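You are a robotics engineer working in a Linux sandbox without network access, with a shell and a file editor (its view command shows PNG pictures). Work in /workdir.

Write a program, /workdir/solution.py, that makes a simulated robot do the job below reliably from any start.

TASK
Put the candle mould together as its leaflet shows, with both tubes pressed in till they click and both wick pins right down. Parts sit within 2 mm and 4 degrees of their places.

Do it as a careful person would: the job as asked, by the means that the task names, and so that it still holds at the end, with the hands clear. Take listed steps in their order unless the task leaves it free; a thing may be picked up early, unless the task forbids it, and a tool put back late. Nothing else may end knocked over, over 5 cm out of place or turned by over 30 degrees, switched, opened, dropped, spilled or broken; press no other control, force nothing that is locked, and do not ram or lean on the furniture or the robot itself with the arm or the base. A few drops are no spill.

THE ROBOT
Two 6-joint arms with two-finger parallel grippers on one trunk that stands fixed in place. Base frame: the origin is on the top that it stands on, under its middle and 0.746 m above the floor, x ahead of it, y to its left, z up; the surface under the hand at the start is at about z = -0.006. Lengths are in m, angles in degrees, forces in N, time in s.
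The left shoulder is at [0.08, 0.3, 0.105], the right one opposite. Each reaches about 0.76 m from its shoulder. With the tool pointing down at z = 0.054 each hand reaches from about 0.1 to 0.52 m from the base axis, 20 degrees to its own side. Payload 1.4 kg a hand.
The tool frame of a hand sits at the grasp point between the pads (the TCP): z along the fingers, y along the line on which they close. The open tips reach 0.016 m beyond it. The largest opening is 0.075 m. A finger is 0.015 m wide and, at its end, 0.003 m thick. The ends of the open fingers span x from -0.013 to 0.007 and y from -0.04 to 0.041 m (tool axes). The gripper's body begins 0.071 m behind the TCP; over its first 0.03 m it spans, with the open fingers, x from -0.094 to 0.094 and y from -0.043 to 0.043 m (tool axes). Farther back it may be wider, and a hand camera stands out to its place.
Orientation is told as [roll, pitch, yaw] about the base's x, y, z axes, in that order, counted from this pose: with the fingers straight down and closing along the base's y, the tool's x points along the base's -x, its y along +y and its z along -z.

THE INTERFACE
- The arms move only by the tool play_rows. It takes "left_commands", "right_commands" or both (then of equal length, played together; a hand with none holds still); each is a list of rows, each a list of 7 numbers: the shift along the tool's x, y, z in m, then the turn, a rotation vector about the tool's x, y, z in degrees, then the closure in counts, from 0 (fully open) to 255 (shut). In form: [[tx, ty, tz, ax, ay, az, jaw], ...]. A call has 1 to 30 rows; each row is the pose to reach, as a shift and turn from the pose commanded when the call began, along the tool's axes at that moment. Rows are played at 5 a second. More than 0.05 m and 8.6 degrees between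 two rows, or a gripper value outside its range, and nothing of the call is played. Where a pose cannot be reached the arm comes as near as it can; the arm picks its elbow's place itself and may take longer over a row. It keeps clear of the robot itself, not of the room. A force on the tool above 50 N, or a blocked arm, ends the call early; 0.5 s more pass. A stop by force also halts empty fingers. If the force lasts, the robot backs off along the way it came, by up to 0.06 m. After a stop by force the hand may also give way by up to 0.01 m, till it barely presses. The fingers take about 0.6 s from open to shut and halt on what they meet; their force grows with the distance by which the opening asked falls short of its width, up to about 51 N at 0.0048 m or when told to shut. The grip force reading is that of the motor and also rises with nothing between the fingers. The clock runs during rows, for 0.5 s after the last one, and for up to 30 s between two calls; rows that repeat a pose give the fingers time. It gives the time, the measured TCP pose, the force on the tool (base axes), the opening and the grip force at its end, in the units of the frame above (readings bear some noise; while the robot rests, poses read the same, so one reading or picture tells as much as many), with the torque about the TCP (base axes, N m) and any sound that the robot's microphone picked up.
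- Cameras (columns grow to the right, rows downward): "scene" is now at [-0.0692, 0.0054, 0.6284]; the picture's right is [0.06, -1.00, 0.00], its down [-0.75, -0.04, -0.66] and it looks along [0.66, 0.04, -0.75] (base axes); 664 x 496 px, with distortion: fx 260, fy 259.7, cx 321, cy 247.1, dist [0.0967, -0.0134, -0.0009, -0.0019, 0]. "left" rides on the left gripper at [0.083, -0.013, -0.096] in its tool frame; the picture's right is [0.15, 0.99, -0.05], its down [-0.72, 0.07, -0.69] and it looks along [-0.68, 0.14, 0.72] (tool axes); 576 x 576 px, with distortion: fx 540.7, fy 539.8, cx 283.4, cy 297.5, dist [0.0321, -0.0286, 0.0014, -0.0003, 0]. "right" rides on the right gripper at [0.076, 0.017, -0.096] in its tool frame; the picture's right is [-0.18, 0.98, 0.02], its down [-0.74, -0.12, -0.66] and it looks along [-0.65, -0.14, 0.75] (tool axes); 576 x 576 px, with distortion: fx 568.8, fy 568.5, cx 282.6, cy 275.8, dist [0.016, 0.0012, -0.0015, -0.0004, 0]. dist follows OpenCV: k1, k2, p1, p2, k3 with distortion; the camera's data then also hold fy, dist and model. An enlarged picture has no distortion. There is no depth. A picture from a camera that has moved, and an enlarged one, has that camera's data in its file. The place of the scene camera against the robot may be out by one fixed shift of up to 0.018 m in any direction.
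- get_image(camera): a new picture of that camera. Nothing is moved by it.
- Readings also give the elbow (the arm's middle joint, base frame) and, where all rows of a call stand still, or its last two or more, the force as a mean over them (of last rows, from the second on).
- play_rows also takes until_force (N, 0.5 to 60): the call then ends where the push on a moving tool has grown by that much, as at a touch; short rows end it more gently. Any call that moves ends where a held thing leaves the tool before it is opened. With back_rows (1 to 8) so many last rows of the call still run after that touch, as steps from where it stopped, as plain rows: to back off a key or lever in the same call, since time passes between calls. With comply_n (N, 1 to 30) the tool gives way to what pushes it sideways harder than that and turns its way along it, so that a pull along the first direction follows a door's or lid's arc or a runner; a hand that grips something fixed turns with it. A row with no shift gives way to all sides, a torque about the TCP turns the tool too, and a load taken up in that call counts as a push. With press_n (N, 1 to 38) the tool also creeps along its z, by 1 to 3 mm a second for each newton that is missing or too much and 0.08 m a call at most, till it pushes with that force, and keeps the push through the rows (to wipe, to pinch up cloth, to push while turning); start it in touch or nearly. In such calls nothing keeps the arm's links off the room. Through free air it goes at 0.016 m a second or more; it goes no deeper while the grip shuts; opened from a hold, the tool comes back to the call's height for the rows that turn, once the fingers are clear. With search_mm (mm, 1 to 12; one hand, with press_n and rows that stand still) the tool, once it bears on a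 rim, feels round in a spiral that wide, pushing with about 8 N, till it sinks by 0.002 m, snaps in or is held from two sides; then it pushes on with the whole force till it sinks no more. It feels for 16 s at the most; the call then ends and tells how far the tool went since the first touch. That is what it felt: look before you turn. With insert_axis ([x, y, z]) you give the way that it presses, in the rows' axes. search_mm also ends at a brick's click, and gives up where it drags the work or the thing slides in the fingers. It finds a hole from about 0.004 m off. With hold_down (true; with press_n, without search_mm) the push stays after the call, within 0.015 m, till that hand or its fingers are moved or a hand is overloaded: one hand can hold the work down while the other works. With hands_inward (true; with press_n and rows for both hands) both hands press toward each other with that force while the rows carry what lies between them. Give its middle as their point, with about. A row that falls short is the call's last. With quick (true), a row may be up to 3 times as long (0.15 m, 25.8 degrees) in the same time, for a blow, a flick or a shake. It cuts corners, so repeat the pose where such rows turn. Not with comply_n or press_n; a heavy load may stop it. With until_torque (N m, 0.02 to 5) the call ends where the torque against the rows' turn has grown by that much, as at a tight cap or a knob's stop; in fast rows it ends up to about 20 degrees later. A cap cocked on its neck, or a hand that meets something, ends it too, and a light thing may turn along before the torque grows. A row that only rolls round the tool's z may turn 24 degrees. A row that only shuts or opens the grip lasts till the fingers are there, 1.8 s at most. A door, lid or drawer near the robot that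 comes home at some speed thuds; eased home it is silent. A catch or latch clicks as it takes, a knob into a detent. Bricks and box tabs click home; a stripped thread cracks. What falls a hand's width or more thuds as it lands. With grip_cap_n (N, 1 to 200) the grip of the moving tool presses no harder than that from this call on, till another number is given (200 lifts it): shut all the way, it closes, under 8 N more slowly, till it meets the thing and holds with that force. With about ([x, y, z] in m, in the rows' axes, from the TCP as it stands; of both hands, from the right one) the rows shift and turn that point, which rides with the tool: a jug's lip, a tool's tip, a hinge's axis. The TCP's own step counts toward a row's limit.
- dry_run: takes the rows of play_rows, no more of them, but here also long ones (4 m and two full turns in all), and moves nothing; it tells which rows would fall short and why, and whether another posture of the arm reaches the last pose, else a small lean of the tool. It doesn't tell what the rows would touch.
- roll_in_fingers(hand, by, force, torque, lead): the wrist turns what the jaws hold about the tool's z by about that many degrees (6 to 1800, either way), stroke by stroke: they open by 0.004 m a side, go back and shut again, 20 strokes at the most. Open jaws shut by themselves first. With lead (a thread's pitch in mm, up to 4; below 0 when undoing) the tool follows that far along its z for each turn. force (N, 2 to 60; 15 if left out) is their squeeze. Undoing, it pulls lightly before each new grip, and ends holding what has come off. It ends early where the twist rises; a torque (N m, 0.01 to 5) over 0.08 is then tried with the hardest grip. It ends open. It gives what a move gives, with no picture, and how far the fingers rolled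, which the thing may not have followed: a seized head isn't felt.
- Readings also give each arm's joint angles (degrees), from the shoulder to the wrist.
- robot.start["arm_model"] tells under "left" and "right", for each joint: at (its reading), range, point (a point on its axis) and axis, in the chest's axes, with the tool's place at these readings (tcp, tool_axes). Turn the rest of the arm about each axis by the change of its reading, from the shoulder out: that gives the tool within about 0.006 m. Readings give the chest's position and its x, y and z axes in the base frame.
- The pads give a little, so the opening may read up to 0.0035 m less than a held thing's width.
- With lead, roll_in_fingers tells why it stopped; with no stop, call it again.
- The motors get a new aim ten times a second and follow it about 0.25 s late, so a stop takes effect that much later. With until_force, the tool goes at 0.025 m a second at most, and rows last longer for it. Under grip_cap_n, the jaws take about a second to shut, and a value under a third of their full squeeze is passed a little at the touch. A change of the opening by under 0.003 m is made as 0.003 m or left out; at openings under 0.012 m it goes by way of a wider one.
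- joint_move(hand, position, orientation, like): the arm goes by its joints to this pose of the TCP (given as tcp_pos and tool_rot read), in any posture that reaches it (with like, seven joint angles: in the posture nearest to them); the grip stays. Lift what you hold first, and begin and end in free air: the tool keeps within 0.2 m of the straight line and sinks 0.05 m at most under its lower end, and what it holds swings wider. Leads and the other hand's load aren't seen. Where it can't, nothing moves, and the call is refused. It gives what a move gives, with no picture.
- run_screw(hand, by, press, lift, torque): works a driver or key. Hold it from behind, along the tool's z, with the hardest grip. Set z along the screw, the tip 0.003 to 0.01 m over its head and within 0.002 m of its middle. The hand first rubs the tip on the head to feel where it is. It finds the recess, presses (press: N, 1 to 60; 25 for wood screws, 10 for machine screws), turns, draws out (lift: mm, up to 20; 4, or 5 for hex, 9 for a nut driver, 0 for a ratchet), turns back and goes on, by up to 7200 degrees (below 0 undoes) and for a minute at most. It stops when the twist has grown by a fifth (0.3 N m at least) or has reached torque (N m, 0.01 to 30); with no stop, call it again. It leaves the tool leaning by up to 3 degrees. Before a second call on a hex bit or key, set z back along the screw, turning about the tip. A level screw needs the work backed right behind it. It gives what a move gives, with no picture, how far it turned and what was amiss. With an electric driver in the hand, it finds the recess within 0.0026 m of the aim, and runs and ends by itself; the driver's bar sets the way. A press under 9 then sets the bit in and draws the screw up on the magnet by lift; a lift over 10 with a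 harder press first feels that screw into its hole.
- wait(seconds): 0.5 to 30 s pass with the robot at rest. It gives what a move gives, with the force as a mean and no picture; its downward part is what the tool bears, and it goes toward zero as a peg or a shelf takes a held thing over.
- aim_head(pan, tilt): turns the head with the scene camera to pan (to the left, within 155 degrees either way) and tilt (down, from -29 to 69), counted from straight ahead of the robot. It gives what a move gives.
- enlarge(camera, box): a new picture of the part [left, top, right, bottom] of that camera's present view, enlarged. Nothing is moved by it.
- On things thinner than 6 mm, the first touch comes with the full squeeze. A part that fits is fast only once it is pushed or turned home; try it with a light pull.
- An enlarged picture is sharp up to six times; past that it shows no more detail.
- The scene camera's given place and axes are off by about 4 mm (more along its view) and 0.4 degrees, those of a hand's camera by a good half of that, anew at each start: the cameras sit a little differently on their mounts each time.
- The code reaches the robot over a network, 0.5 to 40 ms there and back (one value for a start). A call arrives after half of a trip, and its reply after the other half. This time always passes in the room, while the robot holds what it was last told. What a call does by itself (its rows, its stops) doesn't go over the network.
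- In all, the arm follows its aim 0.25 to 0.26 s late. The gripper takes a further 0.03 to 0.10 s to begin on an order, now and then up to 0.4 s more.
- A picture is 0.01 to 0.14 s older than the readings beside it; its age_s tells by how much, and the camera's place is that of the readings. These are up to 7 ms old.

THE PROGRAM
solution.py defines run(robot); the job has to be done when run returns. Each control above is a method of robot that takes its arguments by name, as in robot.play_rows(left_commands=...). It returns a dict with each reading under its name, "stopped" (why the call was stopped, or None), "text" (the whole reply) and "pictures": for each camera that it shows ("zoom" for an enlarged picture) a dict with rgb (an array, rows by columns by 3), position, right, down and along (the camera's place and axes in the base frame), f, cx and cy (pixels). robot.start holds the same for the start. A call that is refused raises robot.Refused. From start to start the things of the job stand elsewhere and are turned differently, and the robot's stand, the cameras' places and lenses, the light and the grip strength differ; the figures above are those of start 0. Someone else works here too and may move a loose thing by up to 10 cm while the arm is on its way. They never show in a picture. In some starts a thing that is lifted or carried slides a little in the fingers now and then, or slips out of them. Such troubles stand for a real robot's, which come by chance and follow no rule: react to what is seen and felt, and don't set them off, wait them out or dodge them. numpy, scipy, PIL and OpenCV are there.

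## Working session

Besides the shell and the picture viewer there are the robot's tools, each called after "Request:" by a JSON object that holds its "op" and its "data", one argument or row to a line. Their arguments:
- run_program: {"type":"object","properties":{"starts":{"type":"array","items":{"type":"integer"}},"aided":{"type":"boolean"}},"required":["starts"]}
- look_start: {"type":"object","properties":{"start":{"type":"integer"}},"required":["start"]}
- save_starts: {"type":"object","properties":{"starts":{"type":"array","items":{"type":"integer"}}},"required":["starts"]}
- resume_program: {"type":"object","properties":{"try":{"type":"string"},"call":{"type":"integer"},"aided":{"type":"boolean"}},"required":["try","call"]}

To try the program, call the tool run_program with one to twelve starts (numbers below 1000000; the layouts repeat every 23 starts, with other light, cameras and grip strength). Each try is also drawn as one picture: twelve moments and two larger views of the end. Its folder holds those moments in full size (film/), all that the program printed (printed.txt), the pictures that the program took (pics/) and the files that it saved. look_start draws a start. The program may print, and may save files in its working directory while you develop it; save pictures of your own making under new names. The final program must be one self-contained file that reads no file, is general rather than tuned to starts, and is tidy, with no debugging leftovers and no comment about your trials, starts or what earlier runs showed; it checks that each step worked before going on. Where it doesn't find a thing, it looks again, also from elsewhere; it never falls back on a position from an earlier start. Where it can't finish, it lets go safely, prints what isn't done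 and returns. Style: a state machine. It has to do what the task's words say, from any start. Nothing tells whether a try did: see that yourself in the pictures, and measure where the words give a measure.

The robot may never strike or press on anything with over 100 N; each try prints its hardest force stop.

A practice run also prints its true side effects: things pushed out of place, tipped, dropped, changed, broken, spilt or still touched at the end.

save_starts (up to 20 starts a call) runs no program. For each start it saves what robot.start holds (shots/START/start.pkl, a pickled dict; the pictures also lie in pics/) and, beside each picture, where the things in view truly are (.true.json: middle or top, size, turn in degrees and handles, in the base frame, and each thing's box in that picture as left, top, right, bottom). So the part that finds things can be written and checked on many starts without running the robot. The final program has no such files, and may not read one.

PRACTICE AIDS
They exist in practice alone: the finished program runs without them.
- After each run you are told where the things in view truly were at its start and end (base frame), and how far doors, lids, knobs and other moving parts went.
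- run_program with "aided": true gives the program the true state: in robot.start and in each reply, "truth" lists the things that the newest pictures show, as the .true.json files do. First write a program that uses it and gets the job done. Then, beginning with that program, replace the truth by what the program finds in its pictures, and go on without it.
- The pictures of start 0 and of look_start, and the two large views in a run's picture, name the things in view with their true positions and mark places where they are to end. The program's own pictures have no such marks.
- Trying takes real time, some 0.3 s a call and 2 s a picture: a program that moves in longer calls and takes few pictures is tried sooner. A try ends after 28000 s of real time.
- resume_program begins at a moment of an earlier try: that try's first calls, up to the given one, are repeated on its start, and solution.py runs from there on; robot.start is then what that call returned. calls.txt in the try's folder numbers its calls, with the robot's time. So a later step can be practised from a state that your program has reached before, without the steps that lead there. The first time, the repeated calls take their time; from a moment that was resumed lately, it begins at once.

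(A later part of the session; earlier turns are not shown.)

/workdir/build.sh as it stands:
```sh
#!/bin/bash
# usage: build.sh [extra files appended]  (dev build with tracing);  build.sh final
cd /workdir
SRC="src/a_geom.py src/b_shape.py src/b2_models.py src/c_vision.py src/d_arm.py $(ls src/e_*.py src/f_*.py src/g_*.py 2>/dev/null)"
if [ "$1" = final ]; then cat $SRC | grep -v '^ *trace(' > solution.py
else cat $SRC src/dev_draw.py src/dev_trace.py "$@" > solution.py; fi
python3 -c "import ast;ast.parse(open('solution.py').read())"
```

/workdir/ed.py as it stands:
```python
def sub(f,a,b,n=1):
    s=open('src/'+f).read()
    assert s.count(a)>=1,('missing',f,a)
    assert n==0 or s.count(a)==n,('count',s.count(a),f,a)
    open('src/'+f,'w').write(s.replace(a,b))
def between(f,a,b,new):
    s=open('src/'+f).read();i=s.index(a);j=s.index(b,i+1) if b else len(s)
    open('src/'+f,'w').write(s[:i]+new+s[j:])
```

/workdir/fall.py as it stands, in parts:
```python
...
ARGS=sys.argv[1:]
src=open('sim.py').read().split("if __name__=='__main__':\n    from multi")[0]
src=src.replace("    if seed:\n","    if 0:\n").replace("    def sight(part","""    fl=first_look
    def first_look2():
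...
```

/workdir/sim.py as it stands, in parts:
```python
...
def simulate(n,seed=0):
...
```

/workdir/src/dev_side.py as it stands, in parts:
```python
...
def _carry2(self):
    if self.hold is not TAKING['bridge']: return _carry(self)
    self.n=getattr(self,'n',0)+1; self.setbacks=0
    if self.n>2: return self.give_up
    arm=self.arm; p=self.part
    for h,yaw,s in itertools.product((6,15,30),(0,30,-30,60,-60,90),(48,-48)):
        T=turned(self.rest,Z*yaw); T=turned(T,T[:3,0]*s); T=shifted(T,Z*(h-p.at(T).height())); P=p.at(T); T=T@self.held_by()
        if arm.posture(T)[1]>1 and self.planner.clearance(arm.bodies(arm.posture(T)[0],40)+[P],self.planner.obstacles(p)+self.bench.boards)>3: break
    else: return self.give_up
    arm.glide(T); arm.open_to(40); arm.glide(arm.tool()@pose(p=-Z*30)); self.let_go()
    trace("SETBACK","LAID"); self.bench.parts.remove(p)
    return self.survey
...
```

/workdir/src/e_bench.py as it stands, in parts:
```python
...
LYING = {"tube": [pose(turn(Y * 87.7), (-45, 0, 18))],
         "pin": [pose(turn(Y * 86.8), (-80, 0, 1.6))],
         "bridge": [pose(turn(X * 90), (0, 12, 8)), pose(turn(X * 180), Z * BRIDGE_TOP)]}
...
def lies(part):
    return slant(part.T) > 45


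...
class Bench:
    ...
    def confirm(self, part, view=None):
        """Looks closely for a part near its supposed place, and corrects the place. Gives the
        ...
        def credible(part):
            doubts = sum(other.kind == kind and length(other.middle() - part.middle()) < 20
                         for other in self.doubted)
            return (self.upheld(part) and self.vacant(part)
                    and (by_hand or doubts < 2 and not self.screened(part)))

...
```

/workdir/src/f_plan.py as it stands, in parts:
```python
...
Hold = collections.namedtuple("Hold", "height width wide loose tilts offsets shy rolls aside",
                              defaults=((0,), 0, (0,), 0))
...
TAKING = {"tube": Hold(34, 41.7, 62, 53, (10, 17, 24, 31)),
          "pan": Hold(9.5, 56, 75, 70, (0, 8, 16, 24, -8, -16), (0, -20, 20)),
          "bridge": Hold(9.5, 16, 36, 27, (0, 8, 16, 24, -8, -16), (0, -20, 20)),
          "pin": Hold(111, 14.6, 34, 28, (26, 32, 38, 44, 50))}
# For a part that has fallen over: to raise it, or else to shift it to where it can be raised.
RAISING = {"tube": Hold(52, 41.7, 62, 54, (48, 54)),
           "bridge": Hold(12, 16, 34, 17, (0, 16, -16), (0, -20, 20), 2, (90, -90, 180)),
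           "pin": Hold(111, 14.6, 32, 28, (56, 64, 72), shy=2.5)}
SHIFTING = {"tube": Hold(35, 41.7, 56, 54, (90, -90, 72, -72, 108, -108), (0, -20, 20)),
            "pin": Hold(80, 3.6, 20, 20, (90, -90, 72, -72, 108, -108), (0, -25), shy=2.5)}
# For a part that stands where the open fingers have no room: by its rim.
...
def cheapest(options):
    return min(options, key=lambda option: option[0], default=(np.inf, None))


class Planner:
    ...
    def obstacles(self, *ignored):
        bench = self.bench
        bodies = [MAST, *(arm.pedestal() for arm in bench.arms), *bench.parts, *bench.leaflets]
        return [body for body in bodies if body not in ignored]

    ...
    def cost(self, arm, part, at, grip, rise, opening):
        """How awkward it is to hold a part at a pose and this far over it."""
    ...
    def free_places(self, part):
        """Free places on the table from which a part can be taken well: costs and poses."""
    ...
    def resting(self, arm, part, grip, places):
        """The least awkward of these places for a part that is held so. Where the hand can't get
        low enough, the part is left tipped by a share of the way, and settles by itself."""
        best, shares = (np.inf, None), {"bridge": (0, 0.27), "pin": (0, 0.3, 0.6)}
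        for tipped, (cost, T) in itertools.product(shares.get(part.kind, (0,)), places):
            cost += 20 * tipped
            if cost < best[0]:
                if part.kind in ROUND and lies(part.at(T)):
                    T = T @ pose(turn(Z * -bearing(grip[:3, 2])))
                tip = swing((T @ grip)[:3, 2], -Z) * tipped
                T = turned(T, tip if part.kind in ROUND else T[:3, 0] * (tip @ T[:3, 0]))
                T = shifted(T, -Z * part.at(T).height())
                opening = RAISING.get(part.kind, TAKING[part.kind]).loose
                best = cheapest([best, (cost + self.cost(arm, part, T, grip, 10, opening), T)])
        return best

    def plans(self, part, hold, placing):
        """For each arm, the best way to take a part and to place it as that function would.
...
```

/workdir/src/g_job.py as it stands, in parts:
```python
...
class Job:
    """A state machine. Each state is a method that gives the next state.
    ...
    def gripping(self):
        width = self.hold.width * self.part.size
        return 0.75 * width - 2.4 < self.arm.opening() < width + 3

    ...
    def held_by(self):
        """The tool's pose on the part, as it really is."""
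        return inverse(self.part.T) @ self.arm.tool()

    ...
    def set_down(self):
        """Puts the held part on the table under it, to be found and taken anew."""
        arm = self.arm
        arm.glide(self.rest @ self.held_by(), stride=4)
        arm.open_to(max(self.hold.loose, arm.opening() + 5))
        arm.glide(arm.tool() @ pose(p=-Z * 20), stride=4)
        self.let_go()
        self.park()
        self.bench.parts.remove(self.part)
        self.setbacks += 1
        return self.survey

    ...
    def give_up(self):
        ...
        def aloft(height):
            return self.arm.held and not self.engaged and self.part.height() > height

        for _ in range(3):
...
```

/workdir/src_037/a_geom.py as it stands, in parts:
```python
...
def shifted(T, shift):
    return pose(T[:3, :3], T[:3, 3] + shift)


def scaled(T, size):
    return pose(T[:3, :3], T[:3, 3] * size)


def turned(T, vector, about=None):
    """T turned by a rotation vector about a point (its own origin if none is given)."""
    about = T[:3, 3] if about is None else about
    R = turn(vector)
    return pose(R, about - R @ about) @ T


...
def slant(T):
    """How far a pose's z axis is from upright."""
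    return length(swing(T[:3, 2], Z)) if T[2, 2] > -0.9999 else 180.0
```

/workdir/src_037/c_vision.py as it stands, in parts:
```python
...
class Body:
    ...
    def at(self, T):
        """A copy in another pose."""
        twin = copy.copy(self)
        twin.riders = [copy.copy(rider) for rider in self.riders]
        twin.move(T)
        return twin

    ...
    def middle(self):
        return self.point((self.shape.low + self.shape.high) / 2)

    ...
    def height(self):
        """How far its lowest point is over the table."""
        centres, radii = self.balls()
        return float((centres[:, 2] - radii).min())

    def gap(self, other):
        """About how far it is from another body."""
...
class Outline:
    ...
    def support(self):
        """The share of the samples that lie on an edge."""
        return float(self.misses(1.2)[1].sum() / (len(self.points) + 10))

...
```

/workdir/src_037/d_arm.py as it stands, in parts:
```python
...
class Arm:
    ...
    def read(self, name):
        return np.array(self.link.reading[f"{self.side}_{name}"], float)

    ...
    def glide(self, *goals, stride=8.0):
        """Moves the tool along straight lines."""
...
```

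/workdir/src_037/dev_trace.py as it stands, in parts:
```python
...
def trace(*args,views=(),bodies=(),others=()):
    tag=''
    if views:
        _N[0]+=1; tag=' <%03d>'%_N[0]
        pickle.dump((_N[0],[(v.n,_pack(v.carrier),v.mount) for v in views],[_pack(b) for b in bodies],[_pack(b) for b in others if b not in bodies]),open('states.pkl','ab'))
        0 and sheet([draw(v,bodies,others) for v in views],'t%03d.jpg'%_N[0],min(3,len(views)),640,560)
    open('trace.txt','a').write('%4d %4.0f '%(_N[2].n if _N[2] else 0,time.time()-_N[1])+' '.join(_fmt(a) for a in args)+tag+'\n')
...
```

```bash
cd /workdir && cat > t_fall.py <<'E'
s=open('fall.py').read();exec(s[:s.rindex("\nif __name")])
def rem(self,part):
    P=self.free_places(part);h=RAISING['bridge'];e=sys.stderr
    print('take',[round(p.cost,1) for p in self.plans(part,h,lambda *a:(0,None))],part.T[:3,3],round(slant(part.T)),len(P),sum(slant(T)<1 for c,T in P),sum(slant(T)>100 for c,T in P),round(min(part.gap(o) for o in self.obstacles(part))),file=e)
    raise SystemExit
Planner.removals=rem
for n in(0,1,2,4,6,7):
    try:simulate(n,0)
    except SystemExit:pass
E
python3 t_fall.py bridge
```

```text
take [3.0] [345.7  -18.72  16.83] 180 48 30 0 2
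take [2.3, 1.3] [284.3  -50.2   18.97] 180 59 36 0 42
take [] [286.14  17.29  18.5 ] 180 58 36 0 5
take [1.9, 4.2] [ 301.61 -101.72   18.97] 180 74 42 0 25
take [3.0] [277.73 -35.65  16.71] 180 53 32 0 10
take [1.6, 1.8] [234.2    2.    17.18] 180 61 36 0 44
```

```bash
cd /workdir && python3 - <<'E'
from ed import *
sub('f_plan.py','2, (90, -90, 180)),','2, (90, -90)),')
sub('f_plan.py','''# For a part that has fallen over: to raise it, or else to shift it to where it can be raised.''','''# For a part that has fallen over: to raise it, or else to shift or roll it till it can be raised.''')
sub('f_plan.py','''            "pin": Hold(80, 3.6,''','''            "bridge": Hold(7, 16, 34, 17, (0, 16, -16), (0, -20, 20), 2, (180,)),
            "pin": Hold(80, 3.6,''')
sub('f_plan.py','T = shifted(T, -Z * part.at(T).height())','T = shifted(T, Z * (5 * tipped - part.at(T).height()))')
E
cat >> src/dev_side.py <<'E'
_fp=Planner.free_places
def _fp2(self,part):
    P=_fp(self,part)
    if slant(part.T)>170: self.back=1
    if getattr(self,'back',0) or not lies(part): return P
    return [(0,T) for c,T in [(c,T@scaled(LYING['bridge'][1],part.size)) for c,T in P if slant(T)<1]]
Planner.free_places=_fp2
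_cost=Planner.cost
def _cost2(self,arm,part,at,*a):
    if 140<slant(at)<170: at[2,3]+=2
    return _cost(self,arm,part,at,*a)
Planner.cost=_cost2
Job.PATIENCE=4
E
sed -i 's/if self.n>2/if self.n>1/' src/dev_side.py
./build.sh src/dev_side.py; export OMP_NUM_THREADS=1; timeout 500 python3 fall.py bridge 0 11 | cut -c1-200
```

```text
0 0 (345,-18) 165 ok 19s 608  br_L c34.9 t180 [rest 114] br_L c12.5 t90 [rest 24] brL c5.6 t0
1 0 (284,-50) 138 ok 20s 633 {'peg board': (3, 'lift:bridge')} br_L c35.2 t164 [rest 113] br_L c12.3 t90 [rest 24] brL c5.3 t0
2 0 (286,17) -32 FAIL 3s 36  [ridge can be taken] []
3 0 (240,-52) -141 ok 20s 440  br_L c13.0 t90 [rest 24] brL c4.6 t8
4 0 (301,-101) -165 ok 19s 597 {'minute wheel': (10, 'divert:bridge'), 'peg board': (8, 'lift:bridge')} br_L c34.2 t164 [rest 113] br_L c12.3 t90 [rest 24] brL c5.0 t8
6 0 (277,-35) -30 ok 15s 623  br_L c38.7 t164 [rest 113] [se is out of the left arm'] br_L c16.9 t90 [rest 24] brL c5.1 t8
5 0 (320,-50) 111 ok 17s 527  br_L c14.1 t90 [rest 24] brL c5.1 t0
8 0 (196,-34) 17 ok 11s 484  br_L c16.8 t90 [rest 24] brL c4.6 t8
9 0 (400,24) 33 FAIL 2s 36  [ridge can be taken] []
7 0 (234,2) 65 ok 27s 683  br_L c35.0 t180 [rest 114] br_R c13.2 t90 [rest 24] brL c5.4 t8
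10 0 (293,-93) 87 ok 19s 645  br_L c37.6 t180 [rest 114] br_L c12.8 t90 [rest 24] brL c3.5 t0
11 0 (255,-26) -131 ok 18s 464  br_L c12.8 t90 [rest 24] brL c4.5 t8
```

Request:
{"op": "run_program", "data": {
  "starts": [20]
}}

```text
start 20: the program ran to its end; ended at 167 s after 104 calls; force stops 0; side effects: none; picture: runs/041_start20/film.png
truly, at the start (base frame, m): candle mould foot middle [0.345, 0.043, 0.01], turned -97.0 degrees; copper pouring pan middle [0.437, 0.207, 0.008], turned -116.0 degrees; wooden wick bridge middle [0.177, -0.035, 0.006], turned 33.0 degrees; wick pin middle [0.47, 0.111, 0.059], turned -107.0 degrees; wick pin middle [0.456, 0.066, 0.059], turned -107.0 degrees; tin mould tube middle [0.341, 0.197, 0.036], turned -82.0 degrees; tin mould tube middle [0.271, 0.167, 0.036], turned -87.0 degrees; blue steel anchor middle [0.424, -0.299, 0.034], turned -95.0 degrees; small wheel middle [0.335, -0.293, 0.036], turned -95.0 degrees; escape wheel middle [0.433, -0.206, 0.036], turned -95.0 degrees; minute wheel middle [0.344, -0.196, 0.036], turned -95.0 degrees; peg board middle [0.327, -0.244, 0.014], turned -95.0 degrees; great wheel middle [0.239, -0.236, 0.036], turned -95.0 degrees; clock back plate middle [0.276, -0.448, 0.054], turned -86.0 degrees; wick pin block middle [0.465, 0.09, 0.017], turned -17.0 degrees; clockwork leaflet middle [0.572, -0.471, 0.138], turned -95.0 degrees
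truly, at the end (base frame, m): candle mould foot middle [0.345, 0.043, 0.01], turned -97.0 degrees; copper pouring pan middle [0.437, 0.207, 0.008], turned -116.0 degrees; wooden wick bridge middle [0.186, -0.039, 0.005], turned 62.0 degrees; wick pin middle [0.47, 0.111, 0.059], turned -107.0 degrees; wick pin middle [0.456, 0.066, 0.059], turned -107.0 degrees; tin mould tube middle [0.341, 0.197, 0.036], turned -82.0 degrees; tin mould tube middle [0.271, 0.167, 0.036], turned -87.0 degrees; clock back plate middle [0.276, -0.448, 0.054], turned -86.0 degrees; small wheel middle [0.335, -0.293, 0.036], turned -95.0 degrees; great wheel middle [0.239, -0.236, 0.036], turned -95.0 degrees; blue steel anchor middle [0.424, -0.299, 0.034], turned -95.0 degrees; clock dial middle [0.313, -0.635, 0.003], turned -104.0 degrees; peg board middle [0.327, -0.244, 0.014], turned -95.0 degrees; minute wheel middle [0.344, -0.196, 0.036], turned -95.0 degrees; clockwork leaflet middle [0.572, -0.471, 0.138], turned -95.0 degrees; escape wheel middle [0.433, -0.206, 0.036], turned -95.0 degrees
Setback in choose: no bridge can be taken
Setback in choose: no bridge can be taken
Not done: 1 of 1 bridge seats still to fill.
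```

```bash
cd /workdir && sed -i 's/at\[2,3\]+=2/at[2,3]+=3.5/' src/dev_side.py && grep "confirm bridge 0.[6-9]" runs/041_start20/trace.txt | cut -c1-80 && python3 - <<'E'
s=open('src/dev_side.py').read()
s=s.replace("    if getattr(self,'back',0)","    trace('SD places',len(P),[round(p.cost) for p in self.plans(part,RAISING['bridge'],lambda *a:(0,None))])\n    if getattr(self,'back',0)")
open('src/dev_side.py','w').write(s)
E
./build.sh src/dev_side.py
```

```text
  13   24 confirm bridge 0.90 [180.51 -28.64  -0.  ] 0.00 [0.9 0.9] [0.9] [336] 
  52  113 confirm bridge 0.90 [177.39 -30.66  -0.04] 0.01 [0.9 0.9] [0.9] [336] 
  88  178 confirm bridge 0.78 [179.1  -31.01   7.89] 89.60 [0.78 0.78 0.78 1.39]
 100  198 confirm bridge 0.80 [179.07 -31.06   7.69] 89.53 [0.8  0.8  0.83 1.39]
```

Request:
{"op": "run_program", "data": {
  "starts": [20]
}}

```text
start 20: the program ran to its end; ended at 446 s after 284 calls; force stops 0; side effects: none; picture: runs/042_start20/film.png
truly, at the start (base frame, m): candle mould foot middle [0.345, 0.043, 0.01], turned -97.0 degrees; copper pouring pan middle [0.437, 0.207, 0.008], turned -116.0 degrees; wooden wick bridge middle [0.177, -0.035, 0.006], turned 33.0 degrees; wick pin middle [0.47, 0.111, 0.059], turned -107.0 degrees; wick pin middle [0.456, 0.066, 0.059], turned -107.0 degrees; tin mould tube middle [0.341, 0.197, 0.036], turned -82.0 degrees; tin mould tube middle [0.271, 0.167, 0.036], turned -87.0 degrees; blue steel anchor middle [0.424, -0.299, 0.034], turned -95.0 degrees; small wheel middle [0.335, -0.293, 0.036], turned -95.0 degrees; escape wheel middle [0.433, -0.206, 0.036], turned -95.0 degrees; minute wheel middle [0.344, -0.196, 0.036], turned -95.0 degrees; peg board middle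 [0.327, -0.244, 0.014], turned -95.0 degrees; great wheel middle [0.239, -0.236, 0.036], turned -95.0 degrees; clock back plate middle [0.276, -0.448, 0.054], turned -86.0 degrees; wick pin block middle [0.465, 0.09, 0.017], turned -17.0 degrees; clockwork leaflet middle [0.572, -0.471, 0.138], turned -95.0 degrees
truly, at the end (base frame, m): candle mould foot middle [0.345, 0.043, 0.01], turned -97.0 degrees; copper pouring pan middle [0.437, 0.207, 0.008], turned -116.0 degrees; wooden wick bridge middle [0.182, -0.067, 0.005], turned 171.0 degrees; wick pin middle [0.47, 0.111, 0.059], turned -107.0 degrees; wick pin middle [0.456, 0.066, 0.059], turned -107.0 degrees; tin mould tube middle [0.341, 0.197, 0.036], turned -82.0 degrees; tin mould tube middle [0.271, 0.167, 0.036], turned -87.0 degrees; clock back plate middle [0.276, -0.448, 0.054], turned -86.0 degrees; small wheel middle [0.335, -0.293, 0.036], turned -95.0 degrees; great wheel middle [0.239, -0.236, 0.036], turned -95.0 degrees; clock dial middle [0.313, -0.635, 0.003], turned -104.0 degrees; blue steel anchor middle [0.424, -0.299, 0.034], turned -95.0 degrees; peg board middle [0.327, -0.244, 0.014], turned -95.0 degrees; minute wheel middle [0.344, -0.196, 0.036], turned -95.0 degrees; clockwork leaflet middle [0.572, -0.471, 0.138], turned -95.0 degrees; escape wheel middle [0.433, -0.206, 0.036], turned -95.0 degrees
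Setback in lift: the pan isn't where it was
Not done: 1 of 1 bridge seats still to fill.
The left hand found no safe way to put the bridge down.
```

```bash
cd /workdir && grep -E "chosen|rest |SETB|gripped|confirm bridge 0.[789]" runs/042_start20/trace.txt | cut -c1-70 | tail -n +5; tail -22 runs/042_start20/trace.txt | grep -v glance | cut -c1-110;  ls runs/042_start20/ | grep sd_ | tr '\n' ' '; python3 - <<'E'
import cv2,numpy as np,glob
F=sorted(glob.glob('runs/042_start20/sd_*.png'))
r=[[cv2.resize(cv2.imread(f),(260,260)) for f in F[i:i+3]] for i in range(0,len(F)-2,4)]
cv2.imwrite('v/a.jpg',np.hstack([np.vstack(x) for x in r]))
E
```

```text
  74  142 SETBACK LAID
  88  160 confirm bridge 0.79 [180.39 -32.91   7.69] 89.55 [0.79 0.79 
  88  163 chosen bridge_ left 13.17 90.00 [0 0 96.50] [ -2.35 -11.81  
  99  182    gripped 10.50 14.82 55.4
 102  187 rest inf [179.71 -35.04  11.  ] 89.91
 132  226 confirm bridge 0.81 [178.37 -29.72   8.63] 89.49 [0.81 0.81 
 132  230 chosen bridge_ left 14.15 90.00 [0 0 96.50] [ -2.35 -11.81  
 143  249    gripped 10.50 14.82 55.0
 146  255 rest 10.84 [187.75 -36.72  23.01] 156.54
 173  300 confirm bridge 0.81 [186.26 -57.38   7.95] 89.79 [0.81 0.81 
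 173  306 chosen bridge_ left 13.02 90.00 [0 0 96.50] [-1.   12.   11.
 184  325    gripped 10.50 14.82 55.3
 187  331 rest inf [180.96 -60.21  12.15] 90.52
 213  369 confirm bridge 0.80 [185.13 -56.7    8.1 ] 89.73 [0.8  0.8  
 213  378 chosen bridge_ left 14.03 90.00 [0 0 96.50] [-1.   12.   11.
 232  404    gripped 10.50 14.82 55.6
 235  411 rest 11.42 [185.19 -48.41  23.01] 155.80
 262  456 confirm bridge 0.80 [182.68 -66.56   8.15] 89.85 [0.8  0.8  
 262  465 chosen bridge_ left 13.99 90.00 [0 0 96.50] [ 1.   12.   11.
 275  489    gripped 10.50 14.82 55.0
 278  495 SETBACK the pan isn't where it was
 278  497 rest 11.15 [182.8  -58.27  23.01] 155.76
 279  504 rest 11.15 [182.8  -58.27  23.01] 155.76
 280  512 rest 11.15 [182.8  -58.27  23.01] 155.76
 278  495 SETBACK the pan isn't where it was
 278  495 == give_up
 278  497 SD places 137 [2 2]
 278  497 rest 11.15 [182.8  -58.27  23.01] 155.76
 278  497 travel left 3 -0.05 [27.00 34.10] [ 68.09   1.18 163.55 -48.21  70.84 -98.67]
 279  502   !! play_rows stopped in row 4 (left hand): the held thing left the tool; the commanded pose is now
 279  504 SD places 137 [2 2]
 279  504 rest 11.15 [182.8  -58.27  23.01] 155.76
 279  504 travel left 5 0.00 [46.94 34.85] [ 68.09   1.18 163.55 -48.21  70.84 -98.67]
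 280  510       arrived [ 0.27 -0.21 -0.13  0.87  0.36 -0.01] [-0.27  0.71  0.41 -0.44 -0.36  0.01] [0.   0.  
 280  511 SD places 137 [5]
 280  512 rest 11.15 [182.8  -58.27  23.01] 155.76
 280  512 travel left 1 -0.05 [36.06 36.63] [ 68.09   1.18 163.55 -48.21  70.84 -98.67]
 281  514       arrived [ 0.12 -0.21 -0.13  0.88  0.31 -0.04] [-0.26  0.68  0.35 -0.44 -0.44  0.07] [0.   0.  
 281  514 travel left 3 -0.05 [36.06 141.83] [-39.14 -15.56  85.3   80.48  91.74   1.29]
 284  523       arrived [ 0.15 -0.06 -0.13  0.31  0.01 -0.16] [-0.15 -0.44  0.41 -0.44 -0.01  0.16] [0.   0.  
 284  523 == finish
 284  523 FINAL
sd_0105.png sd_0107.png sd_0109.png sd_0111.png sd_0150.png sd_0152.png sd_0154.png sd_0156.png sd_0190.png sd_0192.png sd_0194.png sd_0196.png sd_0238.png sd_0240.png sd_0242.png sd_0244.png 
```

View /workdir/v/a.jpg

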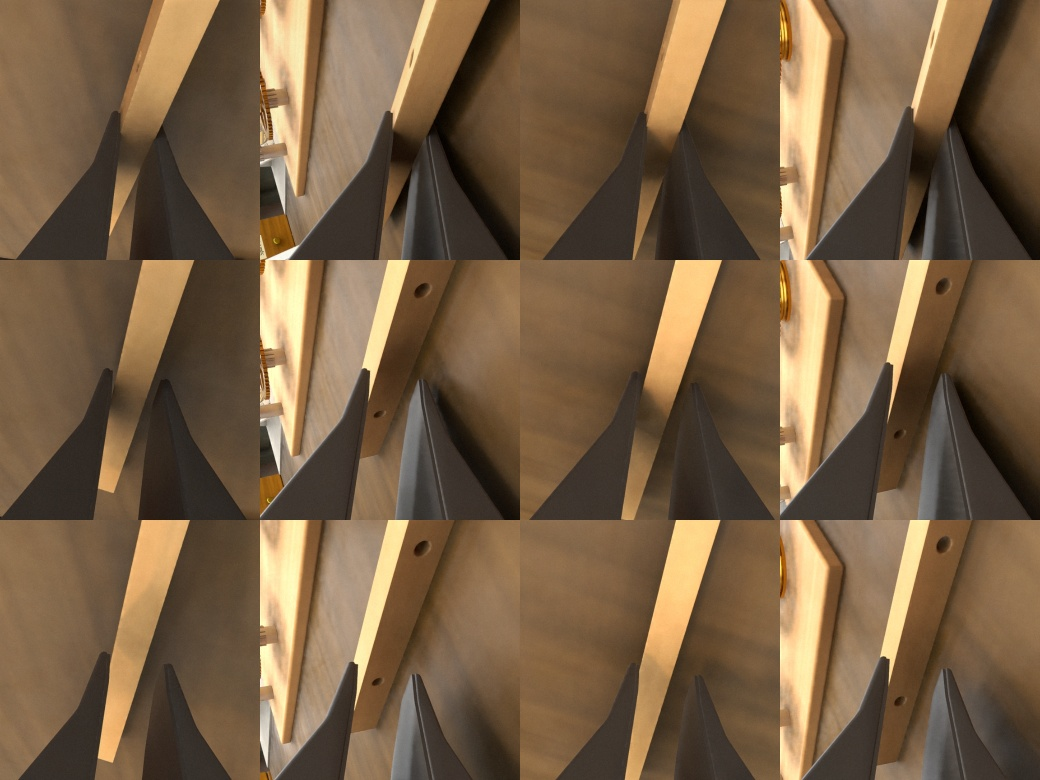

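```bash
cd /workdir && python3 - <<'E'
from ed import *
sub('f_plan.py','''                T = shifted(T, Z * (5 * tipped - part.at(T).height()))
                opening = RAISING.get(part.kind, TAKING[part.kind]).loose
                best = cheapest([best, (cost + self.cost(arm, part, T, grip, 10, opening), T)])
''','''                T = shifted(T, -Z * part.at(T).height())
                opening = RAISING.get(part.kind, TAKING[part.kind]).loose
                cost += self.cost(arm, part, shifted(T, Z * 8 * tipped), grip, 10, opening)
                best = cheapest([best, (cost, T)])
''')
sub('f_plan.py','''        low enough, the part is left tipped by a share of the way, and settles by itself."""''','''        low enough, the part is left tipped by a share of the way, and settles by itself; the
        lower finger may then brush the table as it opens."""''')
sub('f_plan.py','Z * 8 * tipped','Z * 2 * bool(tipped)')
sub('g_job.py','''            return self.arm.held and not self.engaged and self.part.height() > height
''','''            held = self.arm.held and self.gripping()
            return held and not self.engaged and self.part.height() > height
''')
E
cat >> src/dev_side.py <<'E'
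_H=RAISING['bridge'];RAISING['bridge']=_H._replace(shy=7)
_fp3=Planner.free_places
def _fp4(self,part):
    if slant(part.T)>170: RAISING['bridge']=_H
    return _fp3(self,part)
Planner.free_places=_fp4
E
./build.sh src/dev_side.py
```

```text
(no output)
```

Request:
{"op": "run_program", "data": {
  "starts": [20]
}}

```text
start 20: the program ran to its end; ended at 284 s after 185 calls; force stops 0; side effects: none; picture: runs/043_start20/film.png
truly, at the start (base frame, m): candle mould foot middle [0.345, 0.043, 0.01], turned -97.0 degrees; copper pouring pan middle [0.437, 0.207, 0.008], turned -116.0 degrees; wooden wick bridge middle [0.177, -0.035, 0.006], turned 33.0 degrees; wick pin middle [0.47, 0.111, 0.059], turned -107.0 degrees; wick pin middle [0.456, 0.066, 0.059], turned -107.0 degrees; tin mould tube middle [0.341, 0.197, 0.036], turned -82.0 degrees; tin mould tube middle [0.271, 0.167, 0.036], turned -87.0 degrees; blue steel anchor middle [0.424, -0.299, 0.034], turned -95.0 degrees; small wheel middle [0.335, -0.293, 0.036], turned -95.0 degrees; escape wheel middle [0.433, -0.206, 0.036], turned -95.0 degrees; minute wheel middle [0.344, -0.196, 0.036], turned -95.0 degrees; peg board middle [0.327, -0.244, 0.014], turned -95.0 degrees; great wheel middle [0.239, -0.236, 0.036], turned -95.0 degrees; clock back plate middle [0.276, -0.448, 0.054], turned -86.0 degrees; wick pin block middle [0.465, 0.09, 0.017], turned -17.0 degrees; clockwork leaflet middle [0.572, -0.471, 0.138], turned -95.0 degrees
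truly, at the end (base frame, m): 
Setback in choose: no bridge can be taken
Not done: 1 of 1 bridge seats still to fill.
```

```bash
cd /workdir && grep -E "chosen|rest |SETB|gripped|confirm bridge 0.[789]|SD \[|places" runs/043_start20/trace.txt | cut -c1-70 | tail -n +5; tail -5 runs/043_start20/trace.txt | cut -c1-100
```

```text
  76  151 SETBACK LAID
  97  177 SD places 24 []
  97  177 SETBACK no bridge can be taken
 110  192 confirm bridge 0.79 [171.8  -26.98   7.74] 89.51 [0.79 0.79 
 110  194 SD places 48 [2 1]
 110  196 chosen bridge_ left 13.66 90.00 [0 0 96.50] [ -3.72 -16.62  
 121  214    gripped 10.50 14.79 54.6
 124  219 SD places 48 [2 1]
 124  219 rest 11.23 [180.44 -28.66  18.13] 156.53
 129  244 SD [-0.5  1.2  3.2] 3.80 10.50
 131  245 SD [ 0.3 -0.1  1.5] 2.18 17.40
 133  248 SD [ 0.1 -0.3  0. ] 11.64 17.40
 135  250 SD [-1.1 -0.2 -0.8] 12.32 17.40
 151  271 confirm bridge 0.70 [178.76 -20.03  -0.  ] 0.01 [0.7 0.7] [0
 151  272 confirm bridge 0.83 [181.14 -20.38  16.55] 180.00 [0.83 0.83
 151  273 SD places 72 []
 151  275 chosen bridge_ left 35.95 164.00 [0 0 96.50] [-2.35 -0.   -5
 160  292    gripped 13.90 14.79 54.9
 163  298 SD places 72 []
 163  298 rest 33.44 [180.44 -17.57  13.34] 113.29
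 167  314 SD [0. 0. 2.] 3.36 13.90
 169  316 SD [ 0.4 -0.2  1.2] 2.97 18.90
 171  318 SD [ 0.1 -0.6 -0.6] 11.71 18.90
 173  320 SD [ 0.3 -0.3  0.2] 11.50 18.90
 177  324 travel left 3 0.01 [6.85 142.42] [-39.24 -15.52  85.1   80.6   91.71   1.21]
 179  331       arrived [-0.05  0.41 -0.23  0.07  0.08  0.02] [ 0.05  0.09  0.51 -0.07 -0.08 -0.02] 
 180  331 == give_up
 185  336 == finish
 185  336 FINAL
```

```bash
cd /workdir && sed -n '/LAID/,/no bridge/p' runs/043_start20/trace.txt | grep -E "confirm bridge|==" | cut -c1-120; ls runs/043_start20/film | tail -4
```

```text
  76  151 == survey
  88  166 confirm bridge 0.50 [179.34 -30.91  -0.01] 0.00 [0.5 0.5] [0.5] [342] <039>
  89  166 confirm bridge 0.58 [520.93 194.94  -0.  ] 0.00 [0.58 0.58] [0.58] [292] <040>
  89  166 confirm bridge 0.42 [526.31 193.44  16.55] 180.00 [0.43 0.42] [0.43] [398] <041>
  90  170 confirm bridge 0.50 [191.49 -37.21   7.73] 90.51 [0.68 0.68 0.5  1.14] [0.68] [378] <042>
  91  171 confirm bridge 0.48 [518.16 -55.56   6.27] 87.60 [0.5  0.5  0.48 1.01] [0.5] [335] <043>
  92  172 confirm bridge 0.38 [520.37 -17.61   6.82] 90.05 [0.38 0.38 0.38 1.  ] [0.38] [334] <044>
  93  172 confirm bridge 0.52 [539.32 244.93   8.28] 86.43 [0.52 0.52 0.54 1.05] [0.52] [347] <045>
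  94  173 confirm bridge 0.27 [186.7  -23.    17.03] 176.09 [0.36 0.36 0.27 1.36] [0.36] [452] <046>
  95  174 confirm bridge 0.11 [ 532.14 -239.3     8.4 ] 89.95 [0.25 0.25 0.11 1.12] [0.25] [370] <047>
  96  174 confirm bridge 0.45 [522.44   4.3    6.68] 87.66 [0.5  0.49 0.45 0.92] [0.5] [313] <048>
  97  175 confirm bridge 0.51 [536.64 194.66   7.17] 87.20 [0.52 0.51 0.6  0.88] [0.52] [300] <049>
  97  175 == choose
08_177s.png
09_202s.png
10_250s.png
11_284s.png
```

```bash
cd /workdir && python3 - <<'E'
from ed import *
between('e_bench.py','''                if not (fits[part] and credible(part)):''','''        if found:
            self.parts.append(found)''','''                if kind == "bridge":
                    rolled = part.at(turned(part.T, part.T[:3, 0] * 180, part.middle()))
                    fits[rolled] = self.confirm(rolled, view)
                options = [option for option, fit in fits.items() if fit and credible(option)]
                for option in options:
                    if fits[option].support[view, option] > best + 0.05:
                        best, found = fits[option].support[view, option], option
                if options:
                    break
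''')
import cv2
im=cv2.imread('runs/043_start20/film/11_284s.png');print(im.shape);cv2.imwrite('v/a.jpg',im)
E
```

```text
(400, 640, 3)
```

View /workdir/v/a.jpg

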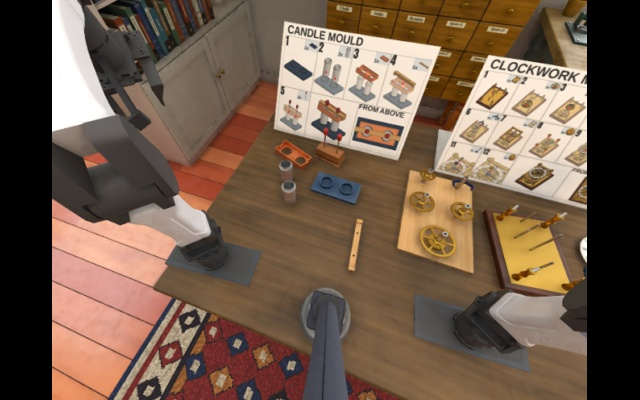

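```bash
cd /workdir && python3 - <<'E'
import cv2,numpy as np,glob
F=sorted(glob.glob('runs/043_start20/sd_*.png'))
cv2.imwrite('v/a.jpg',np.hstack([cv2.resize(cv2.imread(f),(360,360)) for f in F[4:7]]))
E
sed -n '/gripped 13.9/,/== give_up/p' runs/043_start20/trace.txt | grep sight | cut -c1-70
```

```text
 162  295 sight 0.87 0 [0.61 0.02] <082>
 165  309 sight 0.83 0 [4.03 0.69] <083>
```

View /workdir/v/a.jpg

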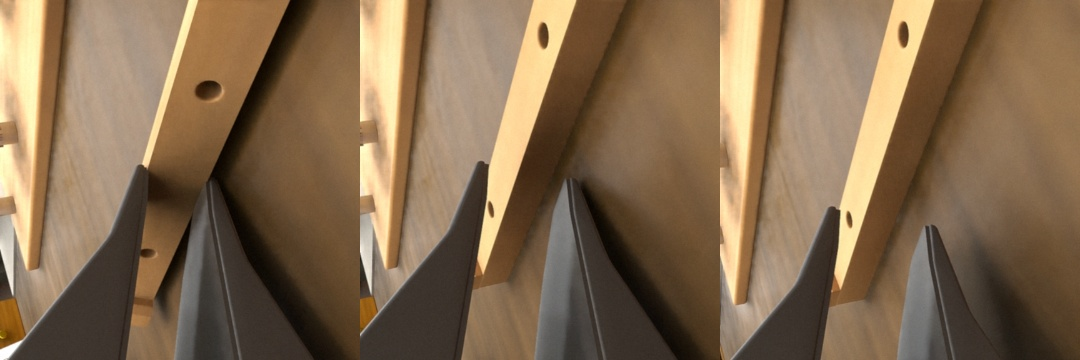

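```bash
cd /workdir && python3 - <<'E'
from ed import *
sub('g_job.py','''        """Puts the held part on the table under it, to be found and taken anew."""
        arm = self.arm
        arm.glide(self.rest @ self.held_by(), stride=4)
''','''        """Presses the held part lightly on the table under it, to be found and taken anew."""
        arm = self.arm
        arm.glide(shifted(self.rest @ self.held_by(), -Z * 3), stride=4)
''')
E
sed -i 's/PATIENCE=4/PATIENCE=6/' src/dev_side.py; ./build.sh src/dev_side.py
```

```text
(no output)
```

Request:
{"op": "run_program", "data": {
  "starts": [20]
}}

```text
start 20: the program ran to its end; ended at 482 s after 306 calls; force stops 0; side effects: mould bridge was dropped, not set down; picture: runs/044_start20/film.png
truly, at the start (base frame, m): candle mould foot middle [0.345, 0.043, 0.01], turned -97.0 degrees; copper pouring pan middle [0.437, 0.207, 0.008], turned -116.0 degrees; wooden wick bridge middle [0.177, -0.035, 0.006], turned 33.0 degrees; wick pin middle [0.47, 0.111, 0.059], turned -107.0 degrees; wick pin middle [0.456, 0.066, 0.059], turned -107.0 degrees; tin mould tube middle [0.341, 0.197, 0.036], turned -82.0 degrees; tin mould tube middle [0.271, 0.167, 0.036], turned -87.0 degrees; blue steel anchor middle [0.424, -0.299, 0.034], turned -95.0 degrees; small wheel middle [0.335, -0.293, 0.036], turned -95.0 degrees; escape wheel middle [0.433, -0.206, 0.036], turned -95.0 degrees; minute wheel middle [0.344, -0.196, 0.036], turned -95.0 degrees; peg board middle [0.327, -0.244, 0.014], turned -95.0 degrees; great wheel middle [0.239, -0.236, 0.036], turned -95.0 degrees; clock back plate middle [0.276, -0.448, 0.054], turned -86.0 degrees; wick pin block middle [0.465, 0.09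, 0.017], turned -17.0 degrees; clockwork leaflet middle [0.572, -0.471, 0.138], turned -95.0 degrees
truly, at the end (base frame, m): candle mould foot middle [0.345, 0.043, 0.01], turned -97.0 degrees; copper pouring pan middle [0.437, 0.207, 0.008], turned -116.0 degrees; wooden wick bridge middle [0.385, 0.224, 0.021], turned -54.0 degrees; wick pin middle [0.47, 0.111, 0.059], turned -107.0 degrees; wick pin middle [0.456, 0.066, 0.059], turned -107.0 degrees; tin mould tube middle [0.341, 0.197, 0.036], turned -82.0 degrees; tin mould tube middle [0.271, 0.167, 0.036], turned -87.0 degrees; clock back plate middle [0.276, -0.448, 0.054], turned -86.0 degrees; small wheel middle [0.335, -0.293, 0.036], turned -95.0 degrees; great wheel middle [0.239, -0.236, 0.036], turned -95.0 degrees; clock dial middle [0.313, -0.635, 0.003], turned -104.0 degrees; blue steel anchor middle [0.424, -0.299, 0.034], turned -95.0 degrees; peg board middle [0.327, -0.244, 0.014], turned -95.0 degrees; minute wheel middle [0.344, -0.196, 0.036], turned -95.0 degrees; clockwork leaflet middle [0.572, -0.471, 0.138], turned -95.0 degrees; escape wheel middle [0.433, -0.206, 0.036], turned -95.0 degrees
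Setback in lift: the pan isn't where it was
Setback in divert: the left arm was stopped: stopped in row 25 (left hand): the held thing left the tool; the commanded pose is now the measured one
Setback in choose: no bridge can be taken
Not done: 1 of 1 bridge seats still to fill.
```

```bash
cd /workdir && grep -E "chosen|rest |SETB|confirm bridge 0.[789]" runs/044_start20/trace.txt | cut -c1-70 | tail -n +4
```

```text
  82  166 SETBACK LAID
  97  188 confirm bridge 0.79 [178.97 -31.08   8.1 ] 89.50 [0.79 0.79 
  97  191 chosen bridge_ left 13.25 90.00 [0 0 96.50] [ -3.72 -16.62  
 115  218 rest 10.94 [186.32 -34.87  18.13] 156.62
 142  269 confirm bridge 0.78 [186.79 -29.88  16.55] 180.00 [0.78 0.78
 142  273 chosen bridge_ left 35.59 164.00 [0 0 96.50] [-2.35 -0.   -5
 154  296 rest 33.15 [186.32 -23.78  13.34] 113.28
 180  339 confirm bridge 0.78 [188.34 -44.21  16.55] 180.00 [0.78 0.78
 180  344 chosen bridge_ left 36.28 180.00 [0 0 96.50] [ 1.   -0.   -5
 192  367 rest 33.73 [182.79 -34.6   13.53] 114.20
 218  417 confirm bridge 0.72 [192.05 -53.57  -0.  ] 0.00 [0.72 0.72] 
 218  417 confirm bridge 0.88 [194.44 -54.31  16.55] 180.00 [0.88 0.88
 218  423 chosen bridge_ left 35.45 180.00 [0 0 96.50] [ 1.   -0.   -5
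 230  446 rest 33.32 [188.89 -44.7   13.52] 114.15
 256  489 confirm bridge 0.71 [197.93 -62.46  -0.01] 0.00 [0.71 0.71] 
 256  489 confirm bridge 0.88 [200.45 -63.23  16.55] 180.00 [0.88 0.88
 256  495 chosen bridge_ left 35.89 180.00 [0 0 96.50] [-1.    0.   -5
 268  520 SETBACK the pan isn't where it was
 281  554 rest 33.50 [194.44 -43.21  13.58] 114.41
 282  563 SETBACK the left arm was stopped: stopped in row 25 (left ha
 304  599 SETBACK no bridge can be taken
```

```bash
cd /workdir && python3 - <<'E'
from ed import *
sub('f_plan.py','Hold(7, 16, 34, 17, (0, 16, -16), (0, -20, 20), 2, (180,))','Hold(3.5, 16, 34, 17, (0, 16, -16), (-68, 68), 2, (180,))')
E
./build.sh src/dev_side.py
```

```text
(no output)
```

Request:
{"op": "run_program", "data": {
  "starts": [20]
}}

```text
start 20: the program ran to its end; ended at 278 s after 180 calls; force stops 0; side effects: none; picture: runs/045_start20/film.png
truly, at the start (base frame, m): candle mould foot middle [0.345, 0.043, 0.01], turned -97.0 degrees; copper pouring pan middle [0.437, 0.207, 0.008], turned -116.0 degrees; wooden wick bridge middle [0.177, -0.035, 0.006], turned 33.0 degrees; wick pin middle [0.47, 0.111, 0.059], turned -107.0 degrees; wick pin middle [0.456, 0.066, 0.059], turned -107.0 degrees; tin mould tube middle [0.341, 0.197, 0.036], turned -82.0 degrees; tin mould tube middle [0.271, 0.167, 0.036], turned -87.0 degrees; blue steel anchor middle [0.424, -0.299, 0.034], turned -95.0 degrees; small wheel middle [0.335, -0.293, 0.036], turned -95.0 degrees; escape wheel middle [0.433, -0.206, 0.036], turned -95.0 degrees; minute wheel middle [0.344, -0.196, 0.036], turned -95.0 degrees; peg board middle [0.327, -0.244, 0.014], turned -95.0 degrees; great wheel middle [0.239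, -0.236, 0.036], turned -95.0 degrees; clock back plate middle [0.276, -0.448, 0.054], turned -86.0 degrees; wick pin block middle [0.465, 0.09, 0.017], turned -17.0 degrees; clockwork leaflet middle [0.572, -0.471, 0.138], turned -95.0 degrees
truly, at the end (base frame, m): candle mould foot middle [0.345, 0.043, 0.01], turned -97.0 degrees; copper pouring pan middle [0.437, 0.207, 0.008], turned -116.0 degrees; wooden wick bridge middle [0.184, -0.019, 0.006], turned -179.0 degrees; wick pin middle [0.47, 0.111, 0.059], turned -107.0 degrees; wick pin middle [0.456, 0.066, 0.059], turned -107.0 degrees; tin mould tube middle [0.341, 0.197, 0.036], turned -82.0 degrees; tin mould tube middle [0.271, 0.167, 0.036], turned -87.0 degrees; clock back plate middle [0.276, -0.448, 0.054], turned -86.0 degrees; small wheel middle [0.335, -0.293, 0.036], turned -95.0 degrees; great wheel middle [0.239, -0.236, 0.036], turned -95.0 degrees; blue steel anchor middle [0.424, -0.299, 0.034], turned -95.0 degrees; clock dial middle [0.313, -0.635, 0.003], turned -104.0 degrees; peg board middle [0.327, -0.244, 0.014], turned -95.0 degrees; minute wheel middle [0.344, -0.196, 0.036], turned -95.0 degrees; clockwork leaflet middle [0.572, -0.471, 0.138], turned -95.0 degrees; escape wheel middle [0.433, -0.206, 0.036], turned -95.0 degrees
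Setback in choose: no bridge can be taken
Setback in choose: no bridge can be taken
Not done: 1 of 1 bridge seats still to fill.
```

```bash
cd /workdir && grep -E "chosen|rest |SETB|confirm bridge 0.[789]" runs/045_start20/trace.txt | cut -c1-70 | tail -n +4
```

```text
  77  152 SETBACK LAID
  91  172 confirm bridge 0.79 [174.37 -27.06   7.27] 89.58 [0.79 0.79 
  91  176 chosen bridge_ left 13.51 90.00 [0 0 96.50] [ 3.72 16.62 11.
 103  198 rest 11.20 [181.78 -30.77  18.15] 156.59
 130  252 confirm bridge 0.70 [179.82 -23.67  -0.  ] 0.01 [0.7 0.7] [0
 130  252 confirm bridge 0.83 [182.19 -24.06  16.57] 180.00 [0.83 0.83
 130  255 chosen bridge_ right 53.43 164.00 [0 0 96.50] [-65.65   0.  
 142  275 rest 47.26 [182.19 -35.17  13.39] 113.47
 167  314 confirm bridge 0.79 [184.84 -15.34  16.57] 180.00 [0.79 0.8 
 167  317 SETBACK no bridge can be taken
 176  327 confirm bridge 0.79 [184.84 -15.34  16.57] 180.00 [0.79 0.8 
 176  331 SETBACK no bridge can be taken
```

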